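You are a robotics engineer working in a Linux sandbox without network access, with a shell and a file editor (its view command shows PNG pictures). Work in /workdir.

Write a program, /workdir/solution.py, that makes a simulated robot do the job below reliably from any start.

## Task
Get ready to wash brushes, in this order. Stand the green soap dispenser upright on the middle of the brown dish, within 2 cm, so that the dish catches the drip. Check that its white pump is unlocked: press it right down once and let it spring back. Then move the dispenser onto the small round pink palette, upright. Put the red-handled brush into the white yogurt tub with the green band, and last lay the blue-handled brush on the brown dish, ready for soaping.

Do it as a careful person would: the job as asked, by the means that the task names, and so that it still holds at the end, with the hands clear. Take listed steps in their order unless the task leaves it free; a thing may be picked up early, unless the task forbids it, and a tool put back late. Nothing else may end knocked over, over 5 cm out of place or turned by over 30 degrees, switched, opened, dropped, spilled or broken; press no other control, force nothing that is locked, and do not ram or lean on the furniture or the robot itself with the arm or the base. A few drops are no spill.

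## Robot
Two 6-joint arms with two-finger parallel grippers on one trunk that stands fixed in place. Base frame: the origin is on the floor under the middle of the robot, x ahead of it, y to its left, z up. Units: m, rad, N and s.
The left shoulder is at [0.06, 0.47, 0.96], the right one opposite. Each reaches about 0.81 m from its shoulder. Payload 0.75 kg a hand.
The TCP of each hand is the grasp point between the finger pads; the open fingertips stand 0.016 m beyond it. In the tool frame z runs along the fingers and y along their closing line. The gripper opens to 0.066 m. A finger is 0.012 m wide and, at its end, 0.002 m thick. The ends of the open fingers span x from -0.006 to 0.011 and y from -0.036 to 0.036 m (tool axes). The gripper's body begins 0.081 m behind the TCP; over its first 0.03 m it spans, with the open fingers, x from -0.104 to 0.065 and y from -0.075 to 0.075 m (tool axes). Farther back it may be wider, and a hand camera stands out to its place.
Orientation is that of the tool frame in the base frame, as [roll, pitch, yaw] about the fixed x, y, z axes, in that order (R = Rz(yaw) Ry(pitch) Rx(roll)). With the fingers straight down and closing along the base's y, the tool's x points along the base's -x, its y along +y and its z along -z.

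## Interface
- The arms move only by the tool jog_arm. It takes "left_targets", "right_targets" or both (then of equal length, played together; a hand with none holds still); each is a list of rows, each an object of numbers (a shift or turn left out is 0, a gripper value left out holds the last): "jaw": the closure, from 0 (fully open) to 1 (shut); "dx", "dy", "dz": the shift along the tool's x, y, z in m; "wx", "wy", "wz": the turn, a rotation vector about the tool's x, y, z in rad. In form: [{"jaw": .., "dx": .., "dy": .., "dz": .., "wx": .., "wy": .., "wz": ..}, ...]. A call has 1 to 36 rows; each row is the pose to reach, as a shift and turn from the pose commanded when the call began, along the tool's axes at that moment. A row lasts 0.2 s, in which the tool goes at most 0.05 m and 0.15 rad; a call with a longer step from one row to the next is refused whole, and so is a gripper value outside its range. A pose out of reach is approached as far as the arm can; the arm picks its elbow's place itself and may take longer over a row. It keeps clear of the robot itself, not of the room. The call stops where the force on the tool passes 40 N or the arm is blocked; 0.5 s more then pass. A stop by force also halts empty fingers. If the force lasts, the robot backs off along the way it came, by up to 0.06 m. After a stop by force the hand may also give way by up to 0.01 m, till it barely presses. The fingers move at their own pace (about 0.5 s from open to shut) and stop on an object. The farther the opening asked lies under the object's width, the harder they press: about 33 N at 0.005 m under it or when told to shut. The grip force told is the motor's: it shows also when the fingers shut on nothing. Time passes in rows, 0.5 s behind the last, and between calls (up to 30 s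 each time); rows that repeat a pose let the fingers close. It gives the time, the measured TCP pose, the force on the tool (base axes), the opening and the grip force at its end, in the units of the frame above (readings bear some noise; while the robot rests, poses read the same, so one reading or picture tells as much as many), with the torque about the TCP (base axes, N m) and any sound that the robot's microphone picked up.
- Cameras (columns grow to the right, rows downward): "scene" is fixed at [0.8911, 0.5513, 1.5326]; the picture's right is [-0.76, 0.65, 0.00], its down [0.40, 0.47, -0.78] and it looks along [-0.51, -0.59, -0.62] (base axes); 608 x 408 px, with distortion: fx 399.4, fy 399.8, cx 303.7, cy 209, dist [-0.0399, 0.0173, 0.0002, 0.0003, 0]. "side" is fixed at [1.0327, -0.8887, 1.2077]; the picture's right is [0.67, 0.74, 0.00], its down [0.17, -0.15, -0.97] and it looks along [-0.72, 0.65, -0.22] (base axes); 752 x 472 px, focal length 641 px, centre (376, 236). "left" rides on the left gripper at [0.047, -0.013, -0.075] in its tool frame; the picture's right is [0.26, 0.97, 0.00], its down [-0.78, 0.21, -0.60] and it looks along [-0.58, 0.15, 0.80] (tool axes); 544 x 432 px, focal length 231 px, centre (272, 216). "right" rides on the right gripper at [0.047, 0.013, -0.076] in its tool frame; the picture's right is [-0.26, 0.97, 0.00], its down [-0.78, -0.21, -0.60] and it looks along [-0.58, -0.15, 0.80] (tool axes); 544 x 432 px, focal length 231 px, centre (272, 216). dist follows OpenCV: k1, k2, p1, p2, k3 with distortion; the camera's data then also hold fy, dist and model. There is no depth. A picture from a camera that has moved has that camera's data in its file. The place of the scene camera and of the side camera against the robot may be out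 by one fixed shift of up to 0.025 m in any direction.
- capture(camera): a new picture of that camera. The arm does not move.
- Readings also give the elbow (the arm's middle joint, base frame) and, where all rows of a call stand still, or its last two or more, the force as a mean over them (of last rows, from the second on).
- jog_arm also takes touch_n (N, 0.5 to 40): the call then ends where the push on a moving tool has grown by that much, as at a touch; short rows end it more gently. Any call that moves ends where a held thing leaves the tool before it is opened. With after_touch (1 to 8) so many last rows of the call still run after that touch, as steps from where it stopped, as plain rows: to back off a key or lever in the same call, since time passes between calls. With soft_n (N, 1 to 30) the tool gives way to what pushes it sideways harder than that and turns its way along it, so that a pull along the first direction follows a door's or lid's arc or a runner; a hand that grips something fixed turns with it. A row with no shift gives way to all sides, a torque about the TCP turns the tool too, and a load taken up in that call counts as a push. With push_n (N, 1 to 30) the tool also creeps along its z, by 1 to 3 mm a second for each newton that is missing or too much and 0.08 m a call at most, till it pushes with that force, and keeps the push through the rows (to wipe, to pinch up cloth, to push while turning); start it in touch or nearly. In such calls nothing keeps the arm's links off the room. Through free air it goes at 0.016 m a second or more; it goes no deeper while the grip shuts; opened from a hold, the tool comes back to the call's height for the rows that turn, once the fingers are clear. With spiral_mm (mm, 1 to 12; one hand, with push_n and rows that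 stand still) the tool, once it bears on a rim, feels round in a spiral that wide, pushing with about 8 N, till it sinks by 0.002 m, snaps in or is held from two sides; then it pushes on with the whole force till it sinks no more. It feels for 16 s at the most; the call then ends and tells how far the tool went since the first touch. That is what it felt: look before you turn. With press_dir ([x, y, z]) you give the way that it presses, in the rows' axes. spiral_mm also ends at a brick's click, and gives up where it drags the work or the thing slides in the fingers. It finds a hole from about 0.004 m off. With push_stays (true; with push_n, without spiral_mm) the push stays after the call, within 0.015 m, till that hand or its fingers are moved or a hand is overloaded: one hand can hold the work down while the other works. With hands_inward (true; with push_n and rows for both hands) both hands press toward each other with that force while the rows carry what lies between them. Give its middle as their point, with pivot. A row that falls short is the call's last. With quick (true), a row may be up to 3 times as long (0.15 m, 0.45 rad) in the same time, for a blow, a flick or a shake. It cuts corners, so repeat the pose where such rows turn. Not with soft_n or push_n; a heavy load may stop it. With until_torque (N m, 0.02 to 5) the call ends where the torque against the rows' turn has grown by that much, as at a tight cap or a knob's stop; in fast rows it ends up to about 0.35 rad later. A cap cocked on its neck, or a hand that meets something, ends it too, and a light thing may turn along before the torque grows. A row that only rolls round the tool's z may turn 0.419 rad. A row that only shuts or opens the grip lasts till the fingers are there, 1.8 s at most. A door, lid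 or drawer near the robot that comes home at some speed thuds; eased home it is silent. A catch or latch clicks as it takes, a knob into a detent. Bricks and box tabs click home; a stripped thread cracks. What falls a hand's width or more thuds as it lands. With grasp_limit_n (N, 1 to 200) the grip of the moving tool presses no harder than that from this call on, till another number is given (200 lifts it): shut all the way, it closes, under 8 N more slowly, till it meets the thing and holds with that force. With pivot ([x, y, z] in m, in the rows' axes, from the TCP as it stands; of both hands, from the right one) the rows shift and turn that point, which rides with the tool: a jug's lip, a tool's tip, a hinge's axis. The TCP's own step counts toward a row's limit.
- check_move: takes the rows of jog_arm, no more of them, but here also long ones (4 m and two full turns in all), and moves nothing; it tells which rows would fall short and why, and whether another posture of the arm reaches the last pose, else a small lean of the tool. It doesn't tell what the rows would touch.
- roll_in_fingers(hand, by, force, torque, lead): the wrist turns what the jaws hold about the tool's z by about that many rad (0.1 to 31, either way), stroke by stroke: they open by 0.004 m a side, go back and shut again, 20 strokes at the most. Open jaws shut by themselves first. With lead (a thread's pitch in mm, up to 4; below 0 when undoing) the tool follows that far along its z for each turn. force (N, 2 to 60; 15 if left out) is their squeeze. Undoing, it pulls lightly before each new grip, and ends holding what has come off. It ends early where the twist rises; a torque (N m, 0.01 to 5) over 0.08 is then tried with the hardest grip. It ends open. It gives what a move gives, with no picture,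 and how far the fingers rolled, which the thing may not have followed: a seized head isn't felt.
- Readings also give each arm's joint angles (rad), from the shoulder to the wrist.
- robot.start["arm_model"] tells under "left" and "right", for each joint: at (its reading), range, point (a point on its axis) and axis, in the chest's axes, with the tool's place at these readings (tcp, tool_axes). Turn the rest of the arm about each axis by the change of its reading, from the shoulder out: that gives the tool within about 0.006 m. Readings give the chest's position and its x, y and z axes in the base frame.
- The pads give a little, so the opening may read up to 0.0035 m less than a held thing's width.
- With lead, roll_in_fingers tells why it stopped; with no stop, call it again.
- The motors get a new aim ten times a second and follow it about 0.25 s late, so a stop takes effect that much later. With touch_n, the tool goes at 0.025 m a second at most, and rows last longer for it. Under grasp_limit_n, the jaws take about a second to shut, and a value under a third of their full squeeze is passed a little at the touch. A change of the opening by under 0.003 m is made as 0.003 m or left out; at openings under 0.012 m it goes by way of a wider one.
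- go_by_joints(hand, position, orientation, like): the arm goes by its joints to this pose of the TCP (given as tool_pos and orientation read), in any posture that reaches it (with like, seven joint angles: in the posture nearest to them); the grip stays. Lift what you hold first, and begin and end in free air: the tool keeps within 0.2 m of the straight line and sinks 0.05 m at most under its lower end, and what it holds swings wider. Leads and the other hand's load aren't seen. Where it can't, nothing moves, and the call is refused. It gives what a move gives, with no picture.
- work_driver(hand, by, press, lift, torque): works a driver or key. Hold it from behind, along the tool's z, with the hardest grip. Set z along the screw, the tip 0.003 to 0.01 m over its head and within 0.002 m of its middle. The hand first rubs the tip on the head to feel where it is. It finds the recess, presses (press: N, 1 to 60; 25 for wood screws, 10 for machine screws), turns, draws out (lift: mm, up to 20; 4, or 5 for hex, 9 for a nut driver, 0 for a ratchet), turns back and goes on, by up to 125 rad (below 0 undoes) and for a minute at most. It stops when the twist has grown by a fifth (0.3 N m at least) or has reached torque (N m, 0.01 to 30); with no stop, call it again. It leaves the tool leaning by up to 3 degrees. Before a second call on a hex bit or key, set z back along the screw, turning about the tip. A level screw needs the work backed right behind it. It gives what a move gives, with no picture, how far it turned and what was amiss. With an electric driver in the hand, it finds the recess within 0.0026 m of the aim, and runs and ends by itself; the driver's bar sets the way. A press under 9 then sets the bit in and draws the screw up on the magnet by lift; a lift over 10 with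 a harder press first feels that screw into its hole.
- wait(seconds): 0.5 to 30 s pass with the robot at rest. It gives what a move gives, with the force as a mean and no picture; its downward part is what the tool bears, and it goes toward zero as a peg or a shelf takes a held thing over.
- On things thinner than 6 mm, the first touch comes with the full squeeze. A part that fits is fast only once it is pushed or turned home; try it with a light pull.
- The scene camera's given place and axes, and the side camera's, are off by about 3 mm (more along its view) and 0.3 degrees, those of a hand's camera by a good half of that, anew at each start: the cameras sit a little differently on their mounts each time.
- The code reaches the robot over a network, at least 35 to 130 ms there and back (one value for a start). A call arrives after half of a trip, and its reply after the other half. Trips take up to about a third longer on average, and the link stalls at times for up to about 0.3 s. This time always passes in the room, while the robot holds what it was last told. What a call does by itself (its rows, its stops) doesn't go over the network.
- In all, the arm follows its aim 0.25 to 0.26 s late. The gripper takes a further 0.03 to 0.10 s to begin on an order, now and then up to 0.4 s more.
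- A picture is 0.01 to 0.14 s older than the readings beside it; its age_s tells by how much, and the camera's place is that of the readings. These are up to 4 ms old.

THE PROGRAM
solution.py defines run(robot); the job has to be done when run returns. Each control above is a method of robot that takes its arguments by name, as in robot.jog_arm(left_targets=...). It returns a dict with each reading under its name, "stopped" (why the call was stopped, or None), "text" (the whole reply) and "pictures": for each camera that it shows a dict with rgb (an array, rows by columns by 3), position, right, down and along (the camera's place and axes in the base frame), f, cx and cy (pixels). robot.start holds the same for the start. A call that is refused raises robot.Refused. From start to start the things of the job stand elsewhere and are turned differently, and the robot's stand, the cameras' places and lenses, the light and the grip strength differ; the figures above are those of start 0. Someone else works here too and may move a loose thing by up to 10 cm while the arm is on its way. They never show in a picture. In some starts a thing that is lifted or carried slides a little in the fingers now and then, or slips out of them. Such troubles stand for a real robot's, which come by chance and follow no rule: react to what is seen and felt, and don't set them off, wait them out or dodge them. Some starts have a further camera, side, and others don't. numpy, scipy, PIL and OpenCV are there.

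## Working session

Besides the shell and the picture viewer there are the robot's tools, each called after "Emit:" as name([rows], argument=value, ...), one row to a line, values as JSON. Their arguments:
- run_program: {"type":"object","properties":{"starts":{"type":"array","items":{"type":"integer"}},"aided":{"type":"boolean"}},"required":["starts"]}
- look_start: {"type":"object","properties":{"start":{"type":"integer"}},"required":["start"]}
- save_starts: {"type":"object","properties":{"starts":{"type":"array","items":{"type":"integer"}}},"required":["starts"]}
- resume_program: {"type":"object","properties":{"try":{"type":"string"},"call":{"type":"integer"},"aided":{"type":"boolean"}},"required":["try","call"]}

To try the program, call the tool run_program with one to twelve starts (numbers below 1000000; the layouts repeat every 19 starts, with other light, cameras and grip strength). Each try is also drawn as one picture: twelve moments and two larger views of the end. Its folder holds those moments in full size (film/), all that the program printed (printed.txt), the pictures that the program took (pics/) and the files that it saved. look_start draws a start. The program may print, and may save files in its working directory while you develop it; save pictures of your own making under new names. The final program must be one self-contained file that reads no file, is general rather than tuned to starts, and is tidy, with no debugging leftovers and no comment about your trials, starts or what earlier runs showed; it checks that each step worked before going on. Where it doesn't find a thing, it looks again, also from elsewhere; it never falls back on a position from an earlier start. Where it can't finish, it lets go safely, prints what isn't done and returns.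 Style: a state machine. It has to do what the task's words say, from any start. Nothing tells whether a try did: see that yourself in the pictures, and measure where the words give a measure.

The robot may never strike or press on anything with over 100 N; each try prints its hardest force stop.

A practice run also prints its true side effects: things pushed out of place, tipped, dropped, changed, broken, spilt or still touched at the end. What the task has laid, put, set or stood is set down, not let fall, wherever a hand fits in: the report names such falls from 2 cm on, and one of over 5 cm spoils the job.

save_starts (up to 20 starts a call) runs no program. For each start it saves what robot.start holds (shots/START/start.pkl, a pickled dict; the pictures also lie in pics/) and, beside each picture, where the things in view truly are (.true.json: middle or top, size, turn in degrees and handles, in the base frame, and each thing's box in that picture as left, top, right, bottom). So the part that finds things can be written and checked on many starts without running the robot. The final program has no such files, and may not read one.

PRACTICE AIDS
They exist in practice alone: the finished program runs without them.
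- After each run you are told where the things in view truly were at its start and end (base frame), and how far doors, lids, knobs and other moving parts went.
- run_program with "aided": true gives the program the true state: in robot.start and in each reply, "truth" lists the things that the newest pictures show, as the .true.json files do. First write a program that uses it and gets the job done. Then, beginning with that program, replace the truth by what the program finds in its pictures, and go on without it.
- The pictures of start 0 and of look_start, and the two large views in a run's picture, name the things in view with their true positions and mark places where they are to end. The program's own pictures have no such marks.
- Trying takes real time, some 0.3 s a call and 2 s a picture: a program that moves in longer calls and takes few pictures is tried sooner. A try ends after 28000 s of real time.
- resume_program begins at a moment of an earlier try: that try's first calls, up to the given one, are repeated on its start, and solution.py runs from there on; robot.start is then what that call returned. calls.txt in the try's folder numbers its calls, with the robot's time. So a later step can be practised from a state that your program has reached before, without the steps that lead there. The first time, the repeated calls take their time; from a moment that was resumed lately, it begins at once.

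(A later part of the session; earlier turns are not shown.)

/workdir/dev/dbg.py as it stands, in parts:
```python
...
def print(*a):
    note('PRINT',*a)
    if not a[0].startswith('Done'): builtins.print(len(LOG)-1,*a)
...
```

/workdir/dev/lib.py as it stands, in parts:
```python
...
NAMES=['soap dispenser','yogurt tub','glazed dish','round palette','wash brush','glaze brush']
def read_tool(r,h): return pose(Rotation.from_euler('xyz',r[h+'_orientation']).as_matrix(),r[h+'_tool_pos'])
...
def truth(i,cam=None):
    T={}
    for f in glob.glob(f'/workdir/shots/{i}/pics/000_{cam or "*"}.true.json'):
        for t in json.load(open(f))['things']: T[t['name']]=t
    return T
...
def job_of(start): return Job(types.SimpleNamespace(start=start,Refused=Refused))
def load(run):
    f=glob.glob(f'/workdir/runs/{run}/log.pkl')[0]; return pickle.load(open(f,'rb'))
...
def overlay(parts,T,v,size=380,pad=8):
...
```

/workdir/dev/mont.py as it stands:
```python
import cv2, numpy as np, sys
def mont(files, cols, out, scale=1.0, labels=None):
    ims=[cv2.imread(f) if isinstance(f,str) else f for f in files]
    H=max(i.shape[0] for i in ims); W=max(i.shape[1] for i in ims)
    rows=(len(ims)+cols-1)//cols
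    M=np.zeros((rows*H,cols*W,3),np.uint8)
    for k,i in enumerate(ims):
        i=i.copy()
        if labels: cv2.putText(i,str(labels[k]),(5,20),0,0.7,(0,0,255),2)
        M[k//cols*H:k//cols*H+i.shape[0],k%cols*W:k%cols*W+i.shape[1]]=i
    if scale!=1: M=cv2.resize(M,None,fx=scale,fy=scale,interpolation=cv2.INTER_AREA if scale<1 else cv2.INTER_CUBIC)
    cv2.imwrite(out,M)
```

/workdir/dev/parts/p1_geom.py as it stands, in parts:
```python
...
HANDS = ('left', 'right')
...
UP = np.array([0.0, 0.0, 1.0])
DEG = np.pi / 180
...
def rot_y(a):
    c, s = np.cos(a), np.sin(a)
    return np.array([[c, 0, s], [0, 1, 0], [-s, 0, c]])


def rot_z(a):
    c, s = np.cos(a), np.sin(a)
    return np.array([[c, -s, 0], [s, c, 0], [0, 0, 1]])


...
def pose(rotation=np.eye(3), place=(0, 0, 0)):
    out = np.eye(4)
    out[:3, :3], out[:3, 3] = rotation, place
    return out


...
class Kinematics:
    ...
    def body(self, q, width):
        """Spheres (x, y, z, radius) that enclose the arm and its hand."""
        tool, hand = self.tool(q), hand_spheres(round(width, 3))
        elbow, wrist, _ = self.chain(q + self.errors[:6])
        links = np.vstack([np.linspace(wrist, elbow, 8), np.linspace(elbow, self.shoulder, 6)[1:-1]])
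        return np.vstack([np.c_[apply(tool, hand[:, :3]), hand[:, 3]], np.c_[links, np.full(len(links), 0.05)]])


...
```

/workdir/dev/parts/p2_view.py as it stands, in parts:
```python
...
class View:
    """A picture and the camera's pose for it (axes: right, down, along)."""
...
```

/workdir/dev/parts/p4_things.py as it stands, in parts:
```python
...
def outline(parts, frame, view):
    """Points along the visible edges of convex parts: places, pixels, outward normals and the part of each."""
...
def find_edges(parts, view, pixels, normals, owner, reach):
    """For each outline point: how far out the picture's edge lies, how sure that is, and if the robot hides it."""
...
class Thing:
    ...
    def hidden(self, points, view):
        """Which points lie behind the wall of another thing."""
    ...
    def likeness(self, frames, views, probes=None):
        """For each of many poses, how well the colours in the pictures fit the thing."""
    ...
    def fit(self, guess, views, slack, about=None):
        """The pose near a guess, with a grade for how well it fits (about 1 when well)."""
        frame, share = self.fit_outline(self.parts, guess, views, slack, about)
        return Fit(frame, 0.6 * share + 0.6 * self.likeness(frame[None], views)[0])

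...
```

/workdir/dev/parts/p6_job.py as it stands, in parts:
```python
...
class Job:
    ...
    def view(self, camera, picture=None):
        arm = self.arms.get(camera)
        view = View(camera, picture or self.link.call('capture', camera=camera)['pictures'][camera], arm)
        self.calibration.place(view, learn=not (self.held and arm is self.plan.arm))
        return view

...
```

```bash
cd /workdir/dev; cat parts/p6_job.py; cat dbg.py lib.py sm.py
```

```text
# ---------------------------------------------------------------- the steps

class Step:
    """Bring a thing to a base."""

    def __init__(self, words, thing, base):
        self.words, self.thing, self.base = words, thing, base

    def offset(self, point=(0, 0, 0)):
        """How far a point of the thing is from the base's middle, and how high over the table."""
        point = apply(self.thing.frame, point)
        return norm(point[:2] - self.base.place[:2]), point[2] - TABLE_Z

    def over_base(self, height):
        return np.r_[self.base.place[:2], TABLE_Z + height]

    def find_result(self, views):
        """Find the thing after it has been let go."""
        return self.thing.find(views, self.thing.slack, 0.25)


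class Stand(Step):
    def goals(self):
        return [Goal(pose(rot_z(heading(self.thing.frame[:, 0]) + yaw), self.over_base(self.base.FLOOR)), 0)
                for yaw in around(24)]

    def holds(self):
        aside, height = self.offset()
        return aside < 0.012 and abs(height - self.base.FLOOR) < 0.008 and self.thing.frame[2, 2] > np.cos(4 * DEG)


class Press(Stand):
    pass


class LayAcross(Step):
    def goals(self):
        return [Goal(pose(rot_z(heading(self.thing.frame[:, 0]) + yaw), self.over_base(self.base.RIM + Brush.RADIUS - 0.001)), 0)
                for yaw in around(24)]

    def holds(self):
        aside, height = self.offset()
        ends = [self.offset((end, 0, 0))[1] for end in (-Brush.HALF, Brush.HALF)]
        return aside < 0.025 and height < self.base.RIM + 0.02 and min(ends) > 0.015


class PutIn(Step):
    def leaning(self, tip, yaw, lean, spin=0.0):
        return pose(rot_z(yaw) @ rot_y(np.pi / 2 - lean) @ rot_x(spin), tip) @ pose(place=(-Brush.HALF, 0, 0))

    def goals(self):
        """Bristles down on the floor, leaning nearly as it will rest against the rim."""
        return [Goal(self.leaning(self.over_base(self.base.FLOOR + 0.006) + 0.05 * lean * rot_z(yaw)[:, 0], yaw, lean, spin),
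                     cost + 0.5 * abs(np.sin(spin)))
                for lean, cost in ((27 * DEG, 0), (15 * DEG, 1)) for yaw in around(16) for spin in around(8)]

    def holds(self):
        return any(aside < 0.055 and height < 0.05
                   for aside, height in (self.offset((end, 0, 0)) for end in (-Brush.HALF, Brush.HALF)))

    def find_result(self, views):
        tips = self.over_base(self.base.FLOOR) + rings((0, .012), (0, .026), (0, .04), count=12)
        rim = self.over_base(self.base.RIM) + rings((0, .046), count=60)
        frames = [self.leaning(tip, heading(tip - rest), np.arctan2(norm((tip - rest)[:2]), rest[2] - tip[2]))
                  for tip in tips for rest in rim]
        fit = self.thing.best_fit(np.array(frames), views, (0.005, 0.005, 0.005, 0.06, 0.06, 0.06))
        if fit.grade >= self.thing.GOOD_GRADE:
            self.thing.frame = fit.frame
        return self.thing.find(views)


# ---------------------------------------------------------------- the state machine

State = enum.Enum('State', 'CALIBRATE SEARCH CHOOSE TAKE CARRY SET_DOWN PRESS CHECK RECOVER GIVE_UP END')


class Job:
    """Each state is a method of the same name that returns the next state."""

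    # Poses from which the left hand looks over the table: x, y, z, and yaw, pitch, roll in degrees.
    SURVEY = [(.45, .30, 1.08, -30, 90, 80), (.48, .16, 1.08, -35, 85, 0), (.38, .25, 1.04, -40, 60, 0)]
    SEARCH = [(.36, .16, 1.08, -10, 90, 0), (.52, .20, 1.10, -20, 80, 0), (.40, .38, 1.06, -60, 75, 0), (.33, .18, 1.04, 10, 65, 0)]
    MOST_TRIES = 12

    def __init__(self, robot):
        self.link = Link(robot)
        self.arms = {hand: Arm(self.link, hand) for hand in HANDS}
        self.calibration = Calibration({hand: arm.kinematics for hand, arm in self.arms.items()})
        self.things = []
        dispenser, tub, dish, palette = (kind(self.things) for kind in (Dispenser, Tub, Dish, Palette))
        red, blue = Brush(self.things, 'red'), Brush(self.things, 'blue')
        self.things += [dispenser, tub, dish, palette, red, blue]
        self.room = Room(self.things)
        self.planner = Planner(self.arms, self.room)
        self.lasting = [Stand('stand the dispenser on the palette', dispenser, palette),
                        PutIn('put the red brush into the tub', red, tub),
                        LayAcross('lay the blue brush on the dish', blue, dish)]
        self.to_do = [Stand('stand the dispenser on the dish', dispenser, dish),
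                      Press('press the pump and let it spring back', dispenser, dish), *self.lasting]
        self.tries = 0
        self.plan, self.goals, self.held = None, None, None

    def run(self):
        state = State.CALIBRATE
        while state is not State.END:
            try:
                state = getattr(self, state.name.lower())()
            except (Setback, self.link.robot.Refused) as trouble:
                print(f'Setback: {trouble}.')
                state = State.END if state is State.GIVE_UP else State.RECOVER
        for step in self.to_do:
            print(f'Not done: {step.words}.')

    # ---- seeing and moving

    def view(self, camera, picture=None):
        arm = self.arms.get(camera)
        view = View(camera, picture or self.link.call('capture', camera=camera)['pictures'][camera], arm)
        self.calibration.place(view, learn=not (self.held and arm is self.plan.arm))
        return view

    def look(self, *cameras, ignored=None):
        """Take pictures and bring the places of the things up to date."""
        views = [self.view(camera) for camera in ('scene', *cameras)]
        for thing in self.things:
            if thing is not ignored:
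                thing.find(views)
        return views

    def go(self, arm, q, width=OPENING):
        path = self.planner.transit(arm, q)
        if path is None:
            raise Setback(f'the {arm.hand} arm has no free way')
        arm.follow(path, width=width)

    def overlook(self, x, y, z, yaw, pitch, roll):
        """Bring both hands to mirrored poses over the table, the one nearer to the middle first."""
        for arm in sorted(self.arms.values(), key=lambda arm: arm.tool[1, 3] * arm.side):
            tool = pose(pointing(arm.side * yaw * DEG, pitch * DEG, arm.side * roll * DEG), (x, arm.side * y, z))
            self.go(arm, arm.kinematics.joints(tool))

    def watch(self, target):
        """Post the idle hand so that it sees a point of the planned work."""
        path = self.planner.lookout(self.plan, target)
        if path is None:
            raise Setback('the idle arm cannot make way')
        self.arms[OTHER[self.plan.arm.hand]].follow(path, width=OPENING)

    def draw_near(self, *cameras):
        """Go to the start of the planned approach. Tells whether everything is still where the plan expects it."""
        before = [thing.frame for thing in self.things]
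        self.go(self.plan.arm, self.plan.approach[0])
        self.look(*cameras)
        return self.to_do[0].thing.seen and all(apart(frame, thing.frame, 0.04) < 0.015 for frame, thing in zip(before, self.things))

    def withdraw(self, arm, width):
        """Open the hand and draw it straight back."""
        arm.load, self.held = 0.0, None
        arm.grip(width)
        back = -self.planner.STAND_OFF * arm.tool[:3, 2]
        for shift in (back, back / 2, 0.04 * UP):
            if arm.kinematics.line(arm.tool, shifted(arm.tool, shift)) is not None:
                return arm.line(shifted(arm.tool, shift), learn=False)

    def grip_holds(self):
        return -0.006 < self.plan.arm.width - self.held.width < 0.004

    def finish_step(self):
        print(f'Done: {self.to_do.pop(0).words}.')
        self.tries = 0

    # ---- states

    def calibrate(self):
        views = [self.view(camera, self.link.robot.start['pictures'][camera]) for camera in ('scene', *HANDS)]
        for place in self.SURVEY:
            self.overlook(*place)
            views += [self.view(hand) for hand in HANDS]
        for thing in self.things:
            thing.find(views)
        if not all(thing.seen for thing in self.things):
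            return State.SEARCH
        self.room.map_clutter(views)
        return State.CHOOSE

    def search(self):
        """Look from one place after another until the things are found."""
        views = []
        for place in self.SEARCH:
            self.overlook(*place)
            views = [self.view(camera) for camera in ('scene', *HANDS)] + views[1:3]
            for thing in self.things:
                thing.find(views, thing.slack, np.inf)
            step = self.to_do[0]
            if all(thing.frame is not None for thing in self.things):
                step.find_result(views)
                if step.thing.seen and step.base.seen:
                    return State.CHOOSE
        print('Not found:', ', '.join(thing.name for thing in self.things if not thing.seen))
        return State.GIVE_UP

    def choose(self):
        """Tick off the present step if it holds, or plan the next move for it."""
        if not self.to_do:
            return State.CHECK
        step = self.to_do[0]
        self.tries += 1
        if step.thing.seen and step.holds() and not isinstance(step, Press):
            self.finish_step()
            return State.CHOOSE
        if self.tries > self.MOST_TRIES:
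            return State.GIVE_UP
        if not step.thing.seen and self.tries > 1:
            return State.SEARCH
        if isinstance(step, Press) and step.holds():
            self.plan = self.planner.press(step.thing)
            return State.PRESS
        plan, direct = self.planner.transfer(step.thing, step.goals())
        self.plan, self.goals = plan, step.goals if direct else lambda: [Goal(plan.goal, 0)]
        return State.TAKE

    def take(self):
        arm, thing = self.plan.arm, self.to_do[0].thing
        self.watch(apply(arm.kinematics.tool(self.plan.carry[-1]) @ inverse(self.plan.grasp), thing.skin.mean(0)))
        if not self.draw_near(arm.hand):
            return State.CHOOSE
        tool = thing.frame @ self.plan.grasp
        arm.settle(shifted(tool, -0.018 * tool[:3, 2]), width=thing.opening)
        arm.line(tool, 0.008, learn=False)
        arm.grip(0)
        self.held = thing
        if not self.grip_holds():
            raise Setback(f'the fingers missed the {thing.name}')
        self.plan = self.plan._replace(grasp=inverse(thing.frame) @ arm.tool)
        arm.load = thing.weight
        return State.CARRY

    def replan(self):
        """Plan on from where the held thing is: to its goal, or else to any free place on the table."""
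        arm, thing = self.plan.arm, self.held
        holding = [(0, arm, inverse(thing.frame) @ arm.tool, arm.q[None])]
        goals = [Goal(frame, cost + min(2, 5 * norm(gap(frame, self.plan.goal)[3:]))) for frame, cost in self.goals()]
        plan = self.planner.delivery(thing, holding, goals, 0)
        for spot in () if plan else itertools.islice(self.planner.free_spots(thing, thing.place), 30):
            if plan := self.planner.delivery(thing, holding, spot, 0):
                self.goals = lambda: spot
                break
        if not plan:
            raise Setback(f'no place was found for the {thing.name}')
        self.plan = plan

    def carry(self):
        """Bring the thing over its goal, and see how it sits in the hand and where the goal is now."""
        arm, thing = self.plan.arm, self.held
        thing.frame = arm.tool @ inverse(self.plan.grasp)
        self.replan()
        for _ in range(4):
            arm.follow(self.plan.carry, 0.02)
            if not self.grip_holds():
                raise Setback(f'the {thing.name} has slipped')
            thing.frame = arm.tool @ inverse(self.plan.grasp)
            thing.find_in_hand(self.look(*HANDS, ignored=thing), arm.tool)
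            self.replan()
            if apart(arm.tool, arm.kinematics.tool(self.plan.carry[-1]), 0.05) < 0.03:
                return State.SET_DOWN
        raise Setback(f'the {thing.name} does not come to rest over its place')

    def set_down(self):
        arm, thing, step = self.plan.arm, self.held, self.to_do[0]
        tool = self.plan.goal @ self.plan.grasp
        arm.settle(arm.kinematics.tool(self.plan.carry[-1]), 0.003)
        arm.settle(shifted(tool, 0.01 * UP))
        arm.line(tool, 0.005, learn=False)
        arm.load = 0.0
        arm.line(shifted(tool, -0.001 * UP), 0.005, learn=False)
        thing.frame = self.plan.goal
        self.withdraw(arm, thing.opening)
        step.find_result(self.look(*HANDS, ignored=thing))
        return State.CHOOSE

    def press(self):
        """Lean on the pump harder and harder until it goes no deeper, then let it up."""
        arm, step = self.plan.arm, self.to_do[0]
        dispenser = step.thing
        self.watch(dispenser.place + 0.1 * UP)
        if not (self.draw_near(*HANDS) and step.holds()):
            return State.CHOOSE
        tool = dispenser.frame @ self.plan.grasp
        arm.settle(shifted(tool, 0.012 * UP), width=0)
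        arm.line(tool, 0.005, learn=False)
        depths = [0.0, 0.0]
        for force in range(4, 33, 2):
            arm.load = -force
            arm.line(shifted(tool, -(depths[-1] + 0.0015) * UP), learn=False)
            depths.append(tool[2, 3] - arm.tool[2, 3])
            bottomed = depths[-1] - depths[-3] < 0.0006 or norm(arm.reading('ft_force')) > 35
            if depths[-1] > 0.8 * dispenser.STROKE and bottomed:
                break
        arm.load /= 2
        arm.line(arm.tool, learn=False)
        arm.load = 0.0
        arm.line(shifted(tool, 0.015 * UP), 0.005, learn=False)
        self.withdraw(arm, OPENING)
        if depths[-1] < 0.7 * dispenser.STROKE:
            raise Setback('the pump did not go down')
        views = self.look(*HANDS)
        if not dispenser.pump_is_up(views):
            print('The pump has not sprung back.')
        self.finish_step()
        return State.CHOOSE

    def check(self):
        """With the hands clear, see that everything still holds."""
        for place in self.SEARCH:
            self.overlook(*place)
            views = self.look(*HANDS)
            for step in self.lasting:
                step.find_result(views)
            if all(step.thing.seen for step in self.lasting):
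                break
        self.to_do = [step for step in self.lasting if not step.holds()]
        return State.CHOOSE if self.to_do else State.END

    def recover(self):
        """Go on with a thing that is still held; otherwise free the hand and look again."""
        self.tries += 1
        if self.tries > self.MOST_TRIES:
            return State.GIVE_UP
        if self.held and self.grip_holds():
            return State.CARRY
        if self.plan:
            self.withdraw(self.plan.arm, self.held.opening if self.held else self.plan.arm.width)
            self.plan = None
        return State.SEARCH if self.to_do else State.CHECK

    def give_up(self):
        """Lower what is held until it rests, let go and clear the table."""
        if self.held:
            arm, thing = self.plan.arm, self.held
            skin = apply(arm.tool @ inverse(self.plan.grasp), thing.skin)
            drop = next(drop for drop in itertools.count(0, 0.002)
                        if min(self.room.gaps(skin - drop * UP, [thing]).min(), skin[:, 2].min() - drop - TABLE_Z) < 0)
            arm.line(shifted(arm.tool, -drop * UP), 0.008, learn=False)
            self.withdraw(arm, thing.opening)
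        for arm in self.arms.values():
            self.go(arm, arm.rest)
        return State.END


def run(robot):
    Job(robot).run()


import pickle, time, builtins
LOG=[]; TRUE={}; JOB=[]
NAMES={'soap dispenser':'soap dispenser','yogurt tub':'yogurt tub','brown dish':'glazed dish','pink palette':'round palette','red brush':'wash brush','blue brush':'glaze brush'}
NOTE=open('notes.txt','w')
np.set_printoptions(precision=4,suppress=True,linewidth=200)
def note(*a): builtins.print(len(LOG)-1,*a,file=NOTE,flush=True)
def print(*a):
    note('PRINT',*a)
    if not a[0].startswith('Done'): builtins.print(len(LOG)-1,*a)
def mm(v): return '('+' '.join('%.1f'%(x*1e3) for x in np.atleast_1d(v))+')'
_call=Link.call
def _logged(self,control,**k):
    r=_call(self,control,**k); LOG.append((control,k,r))
    for t in [t for t in r.get('truth',[]) if t['name'] in NAMES.values() or 'pump' in t['name']] if control=='capture' else []:
        o=TRUE.get(t['name']); TRUE[t['name']]=t
        if o and (norm(np.subtract(o['centre'],t['centre']))>.0025 and 'pump' not in t['name'] or abs((o.get('now') or 0)-(t.get('now') or 0))>.0002): note('    TRUE',t['name'],t['centre'],t.get('yaw'),t.get('tilt'),t.get('foot_top_z'),t.get('now'))
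    for l in r['text'].split('\n'):
        if r.get('stopped') and 'stop' in l.lower() or 'sound' in l.lower() or 'hear' in l.lower(): note('   TEXT',l[:200])
    return r
Link.call=_logged
def _wrap(cls,name,before=None,after=None):
    f=getattr(cls,name)
    def g(self,*a,**k):
        if before: before(self,*a,**k)
        r=f(self,*a,**k)
        if after: after(self,r,*a,**k)
        return r
    setattr(cls,name,g)
for _s in State:
    if _s.name!='END': _wrap(Job,_s.name.lower(),before=lambda self,n=_s.name: (note('STATE',n,'t=%.0f cpu=%.0f wall=%.0f'%(self.link.readings['t'],time.process_time(),time.time()-T0)),SNAP.append((len(LOG)-1,n,[t.frame for t in self.things]))))
SNAP=[]
def _found(self,g,*a,**k):
    t=TRUE.get(NAMES[self.name]); s=''
    SNAP.append((len(LOG)-1,self.name,self.frame))
    if self.frame is not None:
        c=apply(self.frame,(0,0,{'s':.0685,'y':.064,'p':.006}.get(self.name[0],.013*('dish' in self.name))))
        s='%s yaw %.0f tilt %.1f'%(mm(c),heading(self.frame[:,0])/DEG,np.arccos(min(1,self.frame[2,2]))/DEG)
        if t: s+=' err %s tyaw %s ttilt %s'%(mm(c-t['centre']),t['yaw'],t['tilt'])
    note('  find',self.name,'%.2f'%g,'' if self.seen else 'UNSEEN',s)
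_wrap(Thing,'find',after=_found); _wrap(Thing,'find_in_hand',before=lambda s,*a:setattr(s,'_b',s.frame),after=lambda s,g,*a:(note('  in hand moved',mm(gap(s._b,s.frame))),_found(s,g)))
_wrap(Arm,'follow',after=lambda s,r,path,*a,**k: note('    move',s.hand[0],mm(s.tool[:3,3]),'miss',mm(gap(s.kinematics.tool(path[-1]),s.tool)),'F',s.reading('ft_force'),'load',s.load,'w',s.width))
_wrap(Arm,'grip',after=lambda s,r,*a,**k: note('    grip',s.hand[0],s.width,s.reading('grasp_force'),mm(s.tool[:3,3]),np.round(s.q,2)))
_wrap(Job,'choose',after=lambda s,r: s.plan and r.name in('TAKE','PRESS') and note('  plan',s.plan.arm.hand,'grasp',mm(s.plan.grasp[:3,3]),np.round(s.plan.grasp[:3,2],2),'goal',mm(s.plan.goal[:3,3]),np.round(s.plan.approach[-1],2),np.round(s.plan.retreat[0],2)))
_run=run; T0=time.time()
def run(robot):
    LOG.append(('start',{},robot.start)); TRUE.update({t['name']:t for t in robot.start.get('truth',[])})
    try: _run(robot)
    finally: note('END wall=%.0f'%(time.time()-T0)); pickle.dump(LOG,open('log.pkl','wb')); pickle.dump(SNAP,open('snap.pkl','wb'))
import glob, pickle, json, time, sys, types
for _f in sorted(glob.glob('/workdir/dev/parts/p*.py')): exec(compile(open(_f).read(),_f,'exec'))
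np.set_printoptions(precision=4,suppress=True,linewidth=170)
from mont import mont
NAMES=['soap dispenser','yogurt tub','glazed dish','round palette','wash brush','glaze brush']
def read_tool(r,h): return pose(Rotation.from_euler('xyz',r[h+'_orientation']).as_matrix(),r[h+'_tool_pos'])
def kins(s): return {h:Kinematics(s['arm_model'][h],s['chest position']) for h in HANDS}
def truth(i,cam=None):
    T={}
    for f in glob.glob(f'/workdir/shots/{i}/pics/000_{cam or "*"}.true.json'):
        for t in json.load(open(f))['things']: T[t['name']]=t
    return T
def shot(i): return pickle.load(open(f'/workdir/shots/{i}/start.pkl','rb'))
class Refused(Exception): pass
def job_of(start): return Job(types.SimpleNamespace(start=start,Refused=Refused))
def load(run):
    f=glob.glob(f'/workdir/runs/{run}/log.pkl')[0]; return pickle.load(open(f,'rb'))
def replay(run,upto=10**9):
    L=load(run); s=L[0][2]; J=job_of(s)
    V={(0,c):J.view(c,s['pictures'][c]) for c in ['scene','left','right']}
    for i,(n,k,r) in enumerate(L[:upto+1]):
        J.link.readings.update(r)
        if n=='capture' and k['camera']!='side': V[i]=J.view(k['camera'],r['pictures'][k['camera']])
    return V,J,L
def overlay(parts,T,v,size=380,pad=8):
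    e=outline(parts,T,v)
    if e is None: return np.zeros((size,size,3),np.uint8)
    px=e[1]; c=(px.min(0)+px.max(0))/2; r=(px.max(0)-px.min(0)).max()/2+pad; k=size/(2*r)
    A=np.array([[k,0,size/2-k*c[0]],[0,k,size/2-k*c[1]]])
    im=cv2.warpAffine(v.rgb[...,::-1].clip(0,255).astype(np.uint8),A,(size,size),flags=cv2.INTER_CUBIC)
    o,s,h=find_edges(parts,v,*e[1:],3)
    for p,n,oo,ss,hh in zip(px,e[2],o,s,h):
        cv2.circle(im,(A@np.r_[p,1]).round().astype(int),1,(255,0,255) if hh else (255,255,0) if ss>.15 else (0,0,255),-1)
    return im
import sys,glob,re
for d in sorted(sum([glob.glob(f'/workdir/runs/{a}*') for a in sys.argv[1:]],[]),key=lambda d:(d.split('_')[0],int(d.split('start')[-1]))):
    try: L=open(d+'/notes.txt').read().split('\n')
    except OSError: continue
    st=''.join({'CALIBRATE':'','SEARCH':'?','CHOOSE':'','TAKE':'t','CARRY':'c','SET_DOWN':'s','PRESS':'p','CHECK':'k','RECOVER':'R','GIVE_UP':'G'}[l.split()[2]] if ' STATE ' in l else '|' if 'PRINT Done' in l else l.split()[2][0].upper() if ' plan ' in l else '' for l in L)
    g={};bad=[]
    for l in L:
        m=re.match(r'(\d+) +find (\w+) \w+ (\S+) (UNSEEN)?',l)
        if m:
            e=re.search(r'err \((.*?)\)',l); e=max(abs(float(x)) for x in e[1].split()) if e else 0
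            if m[4]: bad.append(f'{m[1]}:{m[2]}~{m[3]}')
            else: g.setdefault(m[2],[]).append(float(m[3]))
            if e>7 and not m[4]: bad.append(f'{m[1]}:{m[2]}ERR{e:.0f}@{m[3]}')
    print(d.split('/')[-1],st,L[-2].split()[-1],' '.join(f'{k[:2]}{min(v):.2f}' for k,v in g.items()))
    if bad: print('   ',' '.join(bad)[:330])
    for l in [l for l in L if 'PRINT' in l and 'Done' not in l or 'TEXT' in l and 'stop' not in l][:8]: print('   ',l[:170])
```

```bash
cd /workdir; ls runs; ls runs/009_start5 | head; tail -n 22 runs/009_start5/notes.txt | cut -c1-200; tail -n 4 runs/009_start5/calls.txt | cut -c1-200; cat dev/t_plan.py; cat dev/tp.sh; cat dev/ed.py dev/mont.py; nproc; free -g
```

```text
003_start0
004_start0
004_start19
004_start38
005_start1
006_start0
007_start8
008_start3
008_start8
009_start0
009_start1
009_start2
009_start3
009_start4
009_start5
009_start6
notes.txt
pics
printed.txt
solution.py
94     move l (350.9 341.6 814.8) miss (-0.1 -0.9 0.7 1.3 -0.7 2.1) F [2.4, -0.5, 6.2] load 0.0 w 0.036
95     move l (351.1 342.6 795.8) miss (0.1 0.4 -0.3 0.1 1.4 -3.8) F [3.1, -1.8, 8.6] load 0.0 w 0.036
96     grip l 0.0129 20.6 (351.9 345.8 795.7) [-0.37  0.45  2.04 -0.07  0.63 -0.24]
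96 STATE CARRY t=177 cpu=43 wall=300
98     move l (568.0 169.8 1086.3) miss (-0.5 1.5 -1.6 6.7 2.1 -0.9) F [2.4, 1.1, 5.5] load 0.0 w 0.0125
99     TRUE wash brush [0.586, 0.19, 1.022] 67.0 71 [0.927, 1.117] None
101   find soap dispenser 0.96  (430.7 -130.0 860.4) yaw -77 tilt 0.2 err (-0.3 1.0 -0.6) tyaw 106.0 ttilt 0
101   find yogurt tub 0.72  (648.7 163.3 844.4) yaw -0 tilt 0.1 err (-0.3 0.3 0.4) tyaw 91.0 ttilt 0
101   find brown dish 1.06  (596.5 40.4 792.2) yaw 10 tilt 0.3 err (-0.5 -0.6 -0.8) tyaw 9.0 ttilt 0
101   find pink palette 0.94  (429.2 -130.6 785.5) yaw -5 tilt 0.2 err (-1.8 -0.6 -0.5) tyaw 159.0 ttilt 0
101   find blue brush 0.74  (495.1 184.7 786.2) yaw -174 tilt 0.1 err (137.1 41.7 0.2) tyaw 122.0 ttilt 0
101   in hand moved (-1.7 -2.0 -1.5 -5.2 -13.3 -9.7)
101   find red brush 0.78  (585.6 190.3 1021.0) yaw 66 tilt 71.5 err (-0.4 0.3 -1.0) tyaw 67.0 ttilt 71
102     move l (624.4 123.1 1084.2) miss (0.5 0.6 -0.2 4.6 -8.7 -1.8) F [-20.9, 7.8, -4.8] load 0.0 w 0.0125
103     TRUE wash brush [0.641, 0.144, 1.02] 68.0 71 [0.925, 1.115] None
105   find soap dispenser 0.96  (431.1 -129.6 860.0) yaw -76 tilt 0.2 err (0.1 1.4 -1.0) tyaw 106.0 ttilt 0
105   find yogurt tub 0.72  (650.1 163.3 845.0) yaw -1 tilt 0.4 err (1.1 0.3 1.0) tyaw 91.0 ttilt 0
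105   find brown dish 1.08  (597.3 40.1 792.5) yaw 10 tilt 0.5 err (0.3 -0.9 -0.5) tyaw 9.0 ttilt 0
105   find pink palette 0.78  (430.1 -130.7 785.3) yaw -4 tilt 0.3 err (-0.9 -0.7 -0.7) tyaw 159.0 ttilt 0
105   find blue brush 0.67 UNSEEN (495.1 184.7 786.2) yaw -174 tilt 0.1 err (137.1 41.7 0.2) tyaw 122.0 ttilt 0
105   in hand moved (-0.2 0.1 -0.1 4.8 -1.3 2.6)
105   find red brush 0.83  (641.4 144.1 1018.8) yaw 67 tilt 71.0 err (0.4 0.1 -1.2) tyaw 68.0 ttilt 71
"""Runs the whole state machine on a kinematic mock with perfect perception."""
exec(open('lib.py').read())
class Mock:
    Refused=Refused
    def __init__(s,start): s.start=start; s.r=dict(start); s.K=kins(start); s.n=0; s.rows=0
    def go_by_joints(s,**k): return dict(s.r,stopped=None,text='')
def fake_follow(self,path,pace=0.03,learn=True,width=None):
    T=self.kinematics.chain(path[-1])[2]; r=self.link.readings; self.link.robot.n+=1
    r[self.hand+'_tool_pos']=T[:3,3]; r[self.hand+'_orientation']=Rotation.from_matrix(T[:3,:3]).as_euler('xyz')
    if width is not None: r[self.hand+'_grip_width']=width
Arm.follow=fake_follow
def fake_grip(self,w): self.link.readings[self.hand+'_grip_width']=w or J.to_do[0].thing.width
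Arm.grip=fake_grip
Job.view=lambda *a:None
def find(self,*a,**k): self.seen=True; return 1
Thing.find=Thing.find_in_hand=find; PutIn.find_result=lambda *a:1; Dispenser.pump_is_up=lambda *a:True
def mc(self,v): self.table=self.cells[...,0]>.3
Room.map_clutter=mc
OUT=[]
_take=Job.take
def take(self):
    p=self.plan; t=self.to_do[0].thing; K=p.arm.kinematics
    hs=[apply(K.tool(q)@inverse(p.grasp),t.skin)[:,2].min()-TABLE_Z for q in p.carry]
    OUT.append('%s:%s x%.0f p%.0f>%.0f h%.0f m%.2f'%(t.name[:1],p.arm.hand[0].upper(),p.grasp[0,3]*1e3,-np.arcsin(K.tool(p.approach[-1])[2,2])/DEG,-np.arcsin(K.tool(p.retreat[0])[2,2])/DEG,max(hs)*1e3,min(K.margins(q).min() for q in p.carry)))
    return _take(self)
Job.take=take
def press(self):
    p=self.plan; OUT.append('P:%s p%.0f'%(p.arm.hand[0].upper(),-np.arcsin(p.grasp[2,2])/DEG)); self.watch(self.things[0].place+.1*UP); self.draw_near(); self.finish_step(); return State.CHOOSE
Job.press=press
_lo=Planner.lookout
def lookout(self,plan,target):
    p=_lo(self,plan,target)
    if p is None or np.allclose(p[-1],self.arms[OTHER[plan.arm.hand]].rest): OUT.append('nolook')
    return p
Planner.lookout=lookout
import builtins
def print(*a):
    if not a[0].startswith('Done'): OUT.append(' '.join(map(str,a)))
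def setup(i,jit):
    global J
    T=truth(i%40); J=Job(Mock(shot(i%40))); rng=np.random.default_rng(i)
    for t,n in zip(J.things,NAMES):
        d=T[n]; c=np.array(d['centre']); t.seen=True
        t.frame=pose(rot_z((d['yaw']+(180 if n==NAMES[0] else 0))*DEG*(t.turns>1)),[*c[:2],TABLE_Z])@t.rests[0]
    for t in J.things if jit else []:
        for _ in range(30):
            a=rng.uniform(0,7); F=nudged(t.frame,np.r_[jit*rng.uniform(.3,1)*rot_z(a)[:,0],0,0,rng.normal()*.4])
            sk=apply(F,t.skin)
            if J.room.gaps(sk,[t]).min()>.015 and F[0,3]>.34 and F[0,3]<.7: t.frame=F; break
    return J
if __name__=='__main__':
  jit=float(sys.argv[1])
  for i in eval(sys.argv[2]):
    if len(truth(i%40))<7: continue
    setup(i,jit); OUT.clear(); t0=time.time(); J.run()
    builtins.print(i,'%.0fs'%(time.time()-t0),' | '.join(dict.fromkeys(OUT))[:420],flush=True)
#!/bin/sh
cd /workdir/dev; export OMP_NUM_THREADS=1 OPENBLAS_NUM_THREADS=1
timeout 540 python t_plan.py $1 "range($2,$3,2)" > o1 2>&1 & timeout 540 python t_plan.py $1 "range($2+1,$3,2)" > o2 2>&1; wait; sort -n o1 o2 | sed 's/s:\(.\) x-\?0 p/\1/g; s/ m0\.[0-9]*//g'
import glob
def sub(part,old,new,count=1):
    f=glob.glob(f'/workdir/dev/parts/{part}*.py')[0] if not part.endswith('.py') else part
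    s=open(f).read(); assert s.count(old)>=1,('missing',old[:70]); assert count==0 or s.count(old)==count,('many',s.count(old),old[:70])
    open(f,'w').write(s.replace(old,new))
def between(part,a,b,new):
    f=glob.glob(f'/workdir/dev/parts/{part}*.py')[0] if not part.endswith('.py') else part
    s=open(f).read(); assert s.count(a)==1,('start',s.count(a),a); i=s.index(a); j=s.index(b,i+1) if b else len(s)
    open(f,'w').write(s[:i]+new+s[j:])
import cv2, numpy as np, sys
def mont(files, cols, out, scale=1.0, labels=None):
    ims=[cv2.imread(f) if isinstance(f,str) else f for f in files]
    H=max(i.shape[0] for i in ims); W=max(i.shape[1] for i in ims)
    rows=(len(ims)+cols-1)//cols
    M=np.zeros((rows*H,cols*W,3),np.uint8)
    for k,i in enumerate(ims):
        i=i.copy()
        if labels: cv2.putText(i,str(labels[k]),(5,20),0,0.7,(0,0,255),2)
        M[k//cols*H:k//cols*H+i.shape[0],k%cols*W:k%cols*W+i.shape[1]]=i
    if scale!=1: M=cv2.resize(M,None,fx=scale,fy=scale,interpolation=cv2.INTER_AREA if scale<1 else cv2.INTER_CUBIC)
    cv2.imwrite(out,M)
2
               total        used        free      shared  buff/cache   available
Mem:               3           0           3           0           0           3
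Swap:              0           0           0tail: cannot open 'runs/009_start5/calls.txt' for reading: No such file or directory
```

```bash
cd /workdir/dev; cat > mkset.py <<'EOF'
"""Builds data/<run>.pkl: calibrated looks with truth."""
exec(open('lib.py').read())
import os
os.makedirs('data',exist_ok=True)
for d in sorted(sum([glob.glob(f'/workdir/runs/{a}*') for a in sys.argv[1:]],[])):
    run=d.split('/')[-1]
    if not os.path.exists(d+'/log.pkl') or os.path.exists(f'data/{run}.pkl'): continue
    L=load(run); s=L[0][2]
    if 'truth' not in s: continue
    S=pickle.load(open(d+'/snap.pkl','rb')); states=[(i,n) for i,n,_ in S if n.isupper()]
    J=job_of(s); T={t['name']:t for t in s['truth']}
    def rec(c,p):
        v=J.view(c,p); a=J.arms.get(c)
        return dict(camera=c,picture=p,q=a and a.q,tool=a and a.read_tool(),width=a and a.width,view=v,qs={h:(x.q,x.width) for h,x in J.arms.items()})
    looks=[dict(call=0,state='START',views=[rec(c,s['pictures'][c]) for c in ['scene','left','right']],truth=dict(T))]
    prev=None
    def freeze(l):
        for v in l['views']:
            if 'view' in v: v['frame']=v.pop('view').frame.copy()
        l['errors']={h:a.kinematics.errors.copy() for h,a in J.arms.items()}
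    for i,(n,k,r) in enumerate(L):
        J.link.readings.update(r)
        if n=='capture':
            st=[x for j,x in states if j<i][-1]
            if prev!='capture':
                if st!='CALIBRATE':
                    for l in looks:
                        if 'errors' not in l: freeze(l)
                looks.append(dict(call=i,state=st,views=[]))
            hold=[a for a in J.arms.values() if st=='CARRY' and a.width<.04]
            J.held=bool(hold); J.plan=hold and types.SimpleNamespace(arm=hold[0])
            T.update({t['name']:t for t in r['truth']})
            looks[-1]['views'].append(rec(k['camera'],r['pictures'][k['camera']])); looks[-1]['truth']=dict(T)
        prev=n
    for l in looks:
        if 'errors' not in l: freeze(l)
    pickle.dump(dict(start={k:v for k,v in s.items() if k!='pictures'},looks=looks),open(f'data/{run}.pkl','wb'))
    print(run,len(looks),' '.join(f"{l['call']}{l['state'][:2]}" for l in looks),flush=True)
EOF
export OMP_NUM_THREADS=1 OPENBLAS_NUM_THREADS=1
(timeout 550 python mkset.py 007 008 009_start0 009_start1 > o1 2>&1 &) ; timeout 550 python mkset.py 009_start2 009_start3 009_start4 009_start6 > o2 2>&1; sleep 20; cat o1 o2; du -sh data; df -h /workdir | tail -1
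```

```text
007_start8 32 0ST 7CA 11CA 15CA 19TA 25CA 34SE 39PR 45PR 47PR 49PR 51PR 53PR 55PR 57PR 59PR 61PR 63PR 67PR 72TA 79CA 88SE 93TA 97TA 105CA 109CA 115CA 125SE 131TA 137CA 146SE 151CH
008_start3 1 0ST
008_start8 1 0ST
009_start0 25 0ST 7CA 11CA 15CA 19TA 25CA 34SE 39PR 61PR 66TA 72CA 81SE 86TA 92CA 101SE 106TA 112CA 121SE 126TA 133CA 142SE 148TA 154CA 163SE 168CH
009_start1 16 0ST 7CA 11CA 15CA 19TA 24SE 30TA 35SE 41TA 46SE 52TA 57SE 63TA 68SE 74TA 79SE
009_start2 19 0ST 7CA 11CA 15CA 19TA 26CA 35SE 40PR 57PR 62TA 68CA 77SE 83TA 90CA 99SE 105TA 111CA 120SE 125CH
009_start3 31 0ST 7CA 11CA 15CA 19TA 26CA 36SE 41PR 60PR 65TA 71CA 80SE 87TA 94CA 103SE 110TA 122SE 127TA 134CA 143SE 150TA 157CA 166SE 173TA 179CA 188SE 193TA 197TA 204CA 215SE 220CH
009_start4 22 0ST 7CA 11CA 15CA 19TA 25CA 34SE 39PR 57PR 62TA 68CA 78SE 83TA 89CA 99SE 104TA 111CA 120SE 126TA 133CA 142SE 147CH
009_start6 24 0ST 7CA 11CA 15CA 19TA 26CA 35SE 40PR 57PR 62TA 68CA 77SE 82TA 89CA 98SE 105TA 116SE 122TA 126TA 137SE 143TA 149CA 159SE 164CH
296M	data
/dev/vda        252G  2.7G   79G   4% /
```

```bash
cd /workdir/dev; rm data/008*; cat >> lib.py <<'EOF'
def true_frame(n,t):
    c=np.array(t['centre'],float); yaw=(t['yaw'] or 0)*DEG
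    if 'brush' in n: return pose(rot_z(yaw)@rot_y(np.arcsin(min(1,max(0,(t['foot_top_z'][1]-t['foot_top_z'][0]-.012)/.188))) if t['tilt']>3 else 0),c)
    if n==NAMES[0]: return pose(rot_z(yaw+np.pi),c-.0685*UP)
    return pose(place=c-{'y':.064,'g':.013,'r':.006}[n[0]]*UP)
def mkview(r):
    arm=None if r['camera']=='scene' else types.SimpleNamespace(q=r['q'],read_tool=lambda:r['tool'],width=r['width'])
    v=View(r['camera'],r['picture'],arm); v.frame=r['frame']; return v
def dataset(pat='*',states=None,calls=None):
    for f in sorted(glob.glob(f'/workdir/dev/data/{pat}.pkl')):
        D=pickle.load(open(f,'rb')); J=job_of(D['start']); run=f.split('/')[-1][:-4]
        for l in D['looks']:
            if states and l['state'][:2] not in states or calls and l['call'] not in calls: continue
            if l['state']=='PRESS' and len(l['views'])<3: continue
            for h,a in J.arms.items(): a.kinematics.errors[:]=l['errors'][h]
            for t,n in zip(J.things,NAMES): t.frame=true_frame(n,l['truth'][n]) if n in l['truth'] else None
            V=[mkview(r) for r in l['views']]
            for v,r in zip(V,l['views']):
                if hasattr(v,'mask_arms'): v.mask_arms([J.arms[h].kinematics.body(*r['qs'][h]) for h in HANDS if h!=v.camera])
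            yield run,l,J,V
EOF
cat > e1.py <<'EOF'
exec(open('lib.py').read())
k=int(sys.argv[1]); R=[]
for run,l,J,V in dataset():
    t=J.things[k]
    if t.frame is None: continue
    T=t.frame; fit=t.fit(T,V,t.slack)
    for v in V:
        e=outline(t.parts,fit.frame,v)
        if e is None: continue
        pl,px,nr,ow=e; sc=v.focal[0]/np.median((pl-v.frame[:3,3])@v.frame[:3,2])
        o,s,c=find_edges(t.parts,v,px,nr,ow,np.clip(.002*sc,2.5,45)); sh=~c&~t.hidden(pl,v)
        f=((s>.15)&(abs(o)<2.5*np.hypot(.5,.0005*sc))&sh).sum()
        R.append((f/(sh.sum()+1e-9),sh.sum(),t.likeness(fit.frame[None],[v])[0],fit.grade,f"{run[2:3]}s{run[9:]}:{l['call']}{v.camera[0]}",overlay(t.parts,fit.frame,v,300)))
R=[r for r in R if r[1]>25]
print(np.percentile([r[0] for r in R],[0,5,25,50,75]),np.percentile([r[2] for r in R],[0,5,25,50,75]),np.percentile([r[3] for r in R],[0,5,25,50,75]))
R.sort(key=lambda r:r[0]+r[2]); R=R[:40:2]
mont([r[-1] for r in R],5,'/workdir/view/a.png',labels=['%s %.2f %.2f'%(r[4],r[0],r[2]) for r in R])
EOF
time python e1.py 0
```

```text
[0.0588 0.3165 0.5541 0.7614 0.8621] [0.0097 0.25   0.7157 0.8142 0.8774] [0.3372 0.666  0.8481 0.91   0.976 ]
real	0m13.509s
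user	0m13.424s
sys	0m0.444s
```

View /workdir/view/a.png

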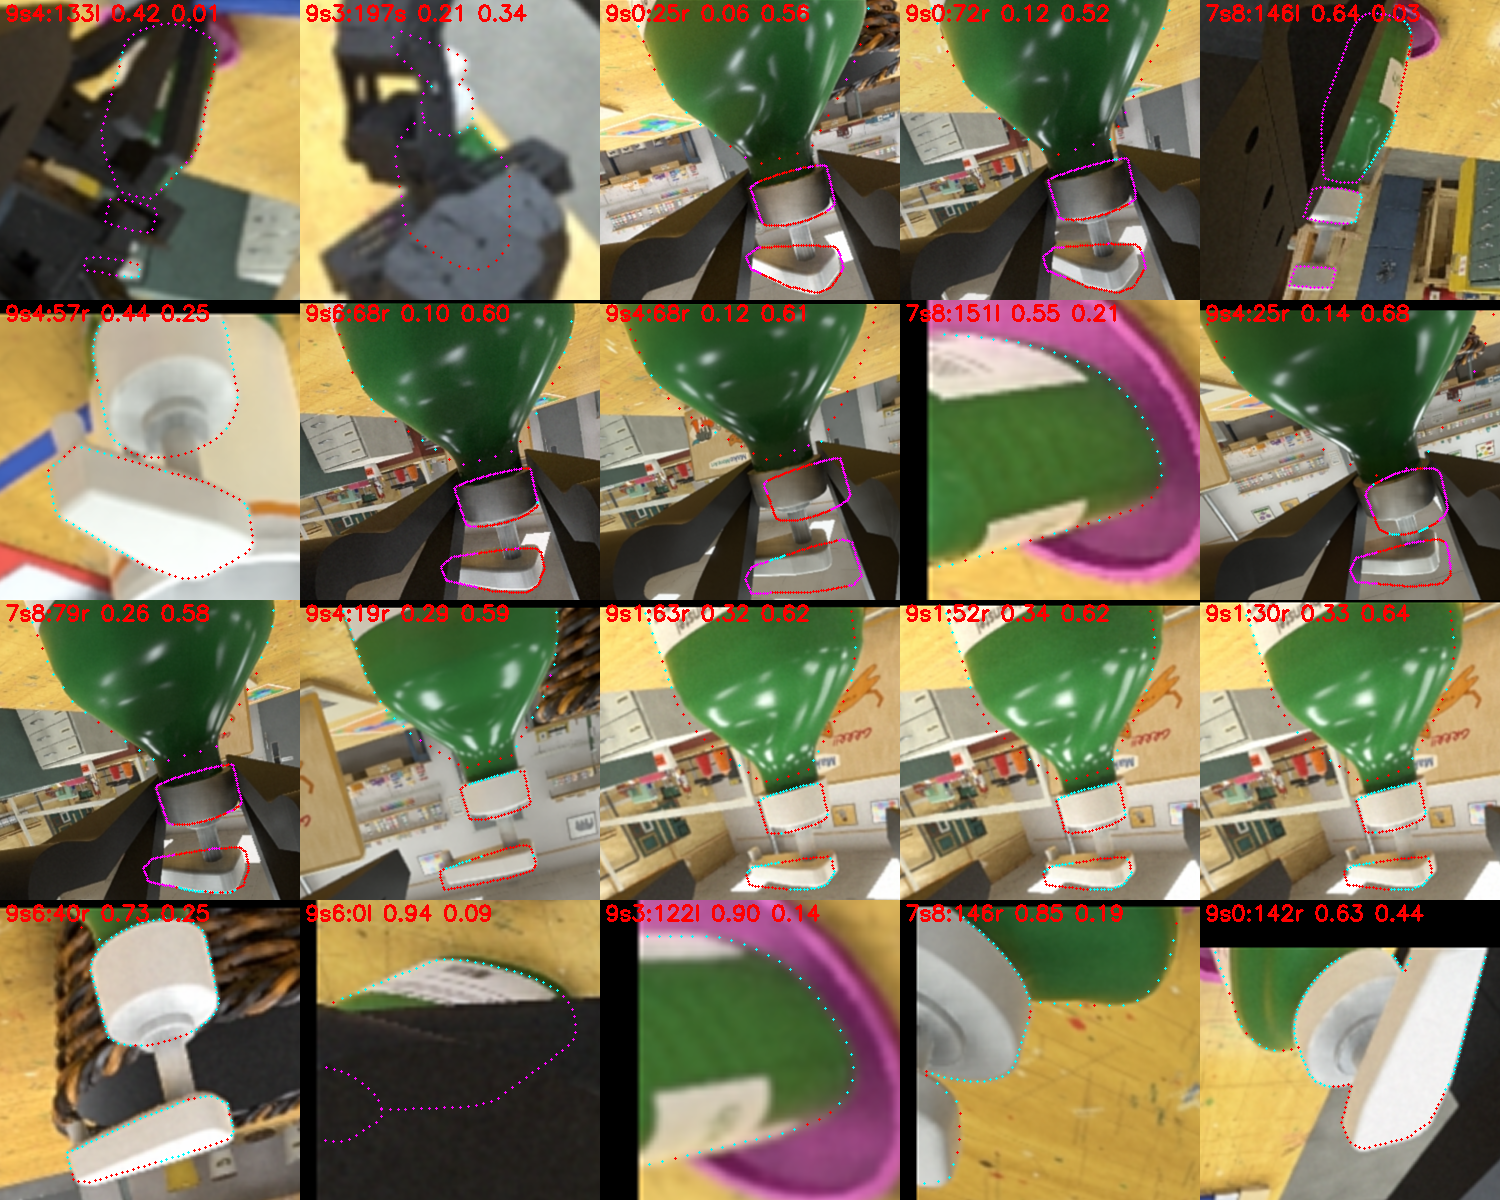

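```bash
cd /workdir/dev; python e1.py 1; cp ../view/a.png ../view/b.png; python e1.py 4
```

```text
[0.0147 0.3005 0.4208 0.537  0.6564] [0.072  0.2956 0.5764 0.6912 0.7597] [0.286  0.5677 0.6855 0.7579 0.8   ]
[0.2222 0.6667 0.8644 0.9245 0.961 ] [0.0976 0.3677 0.7104 0.8606 1.0411] [0.6331 0.7648 0.9519 1.0957 1.1505]
```

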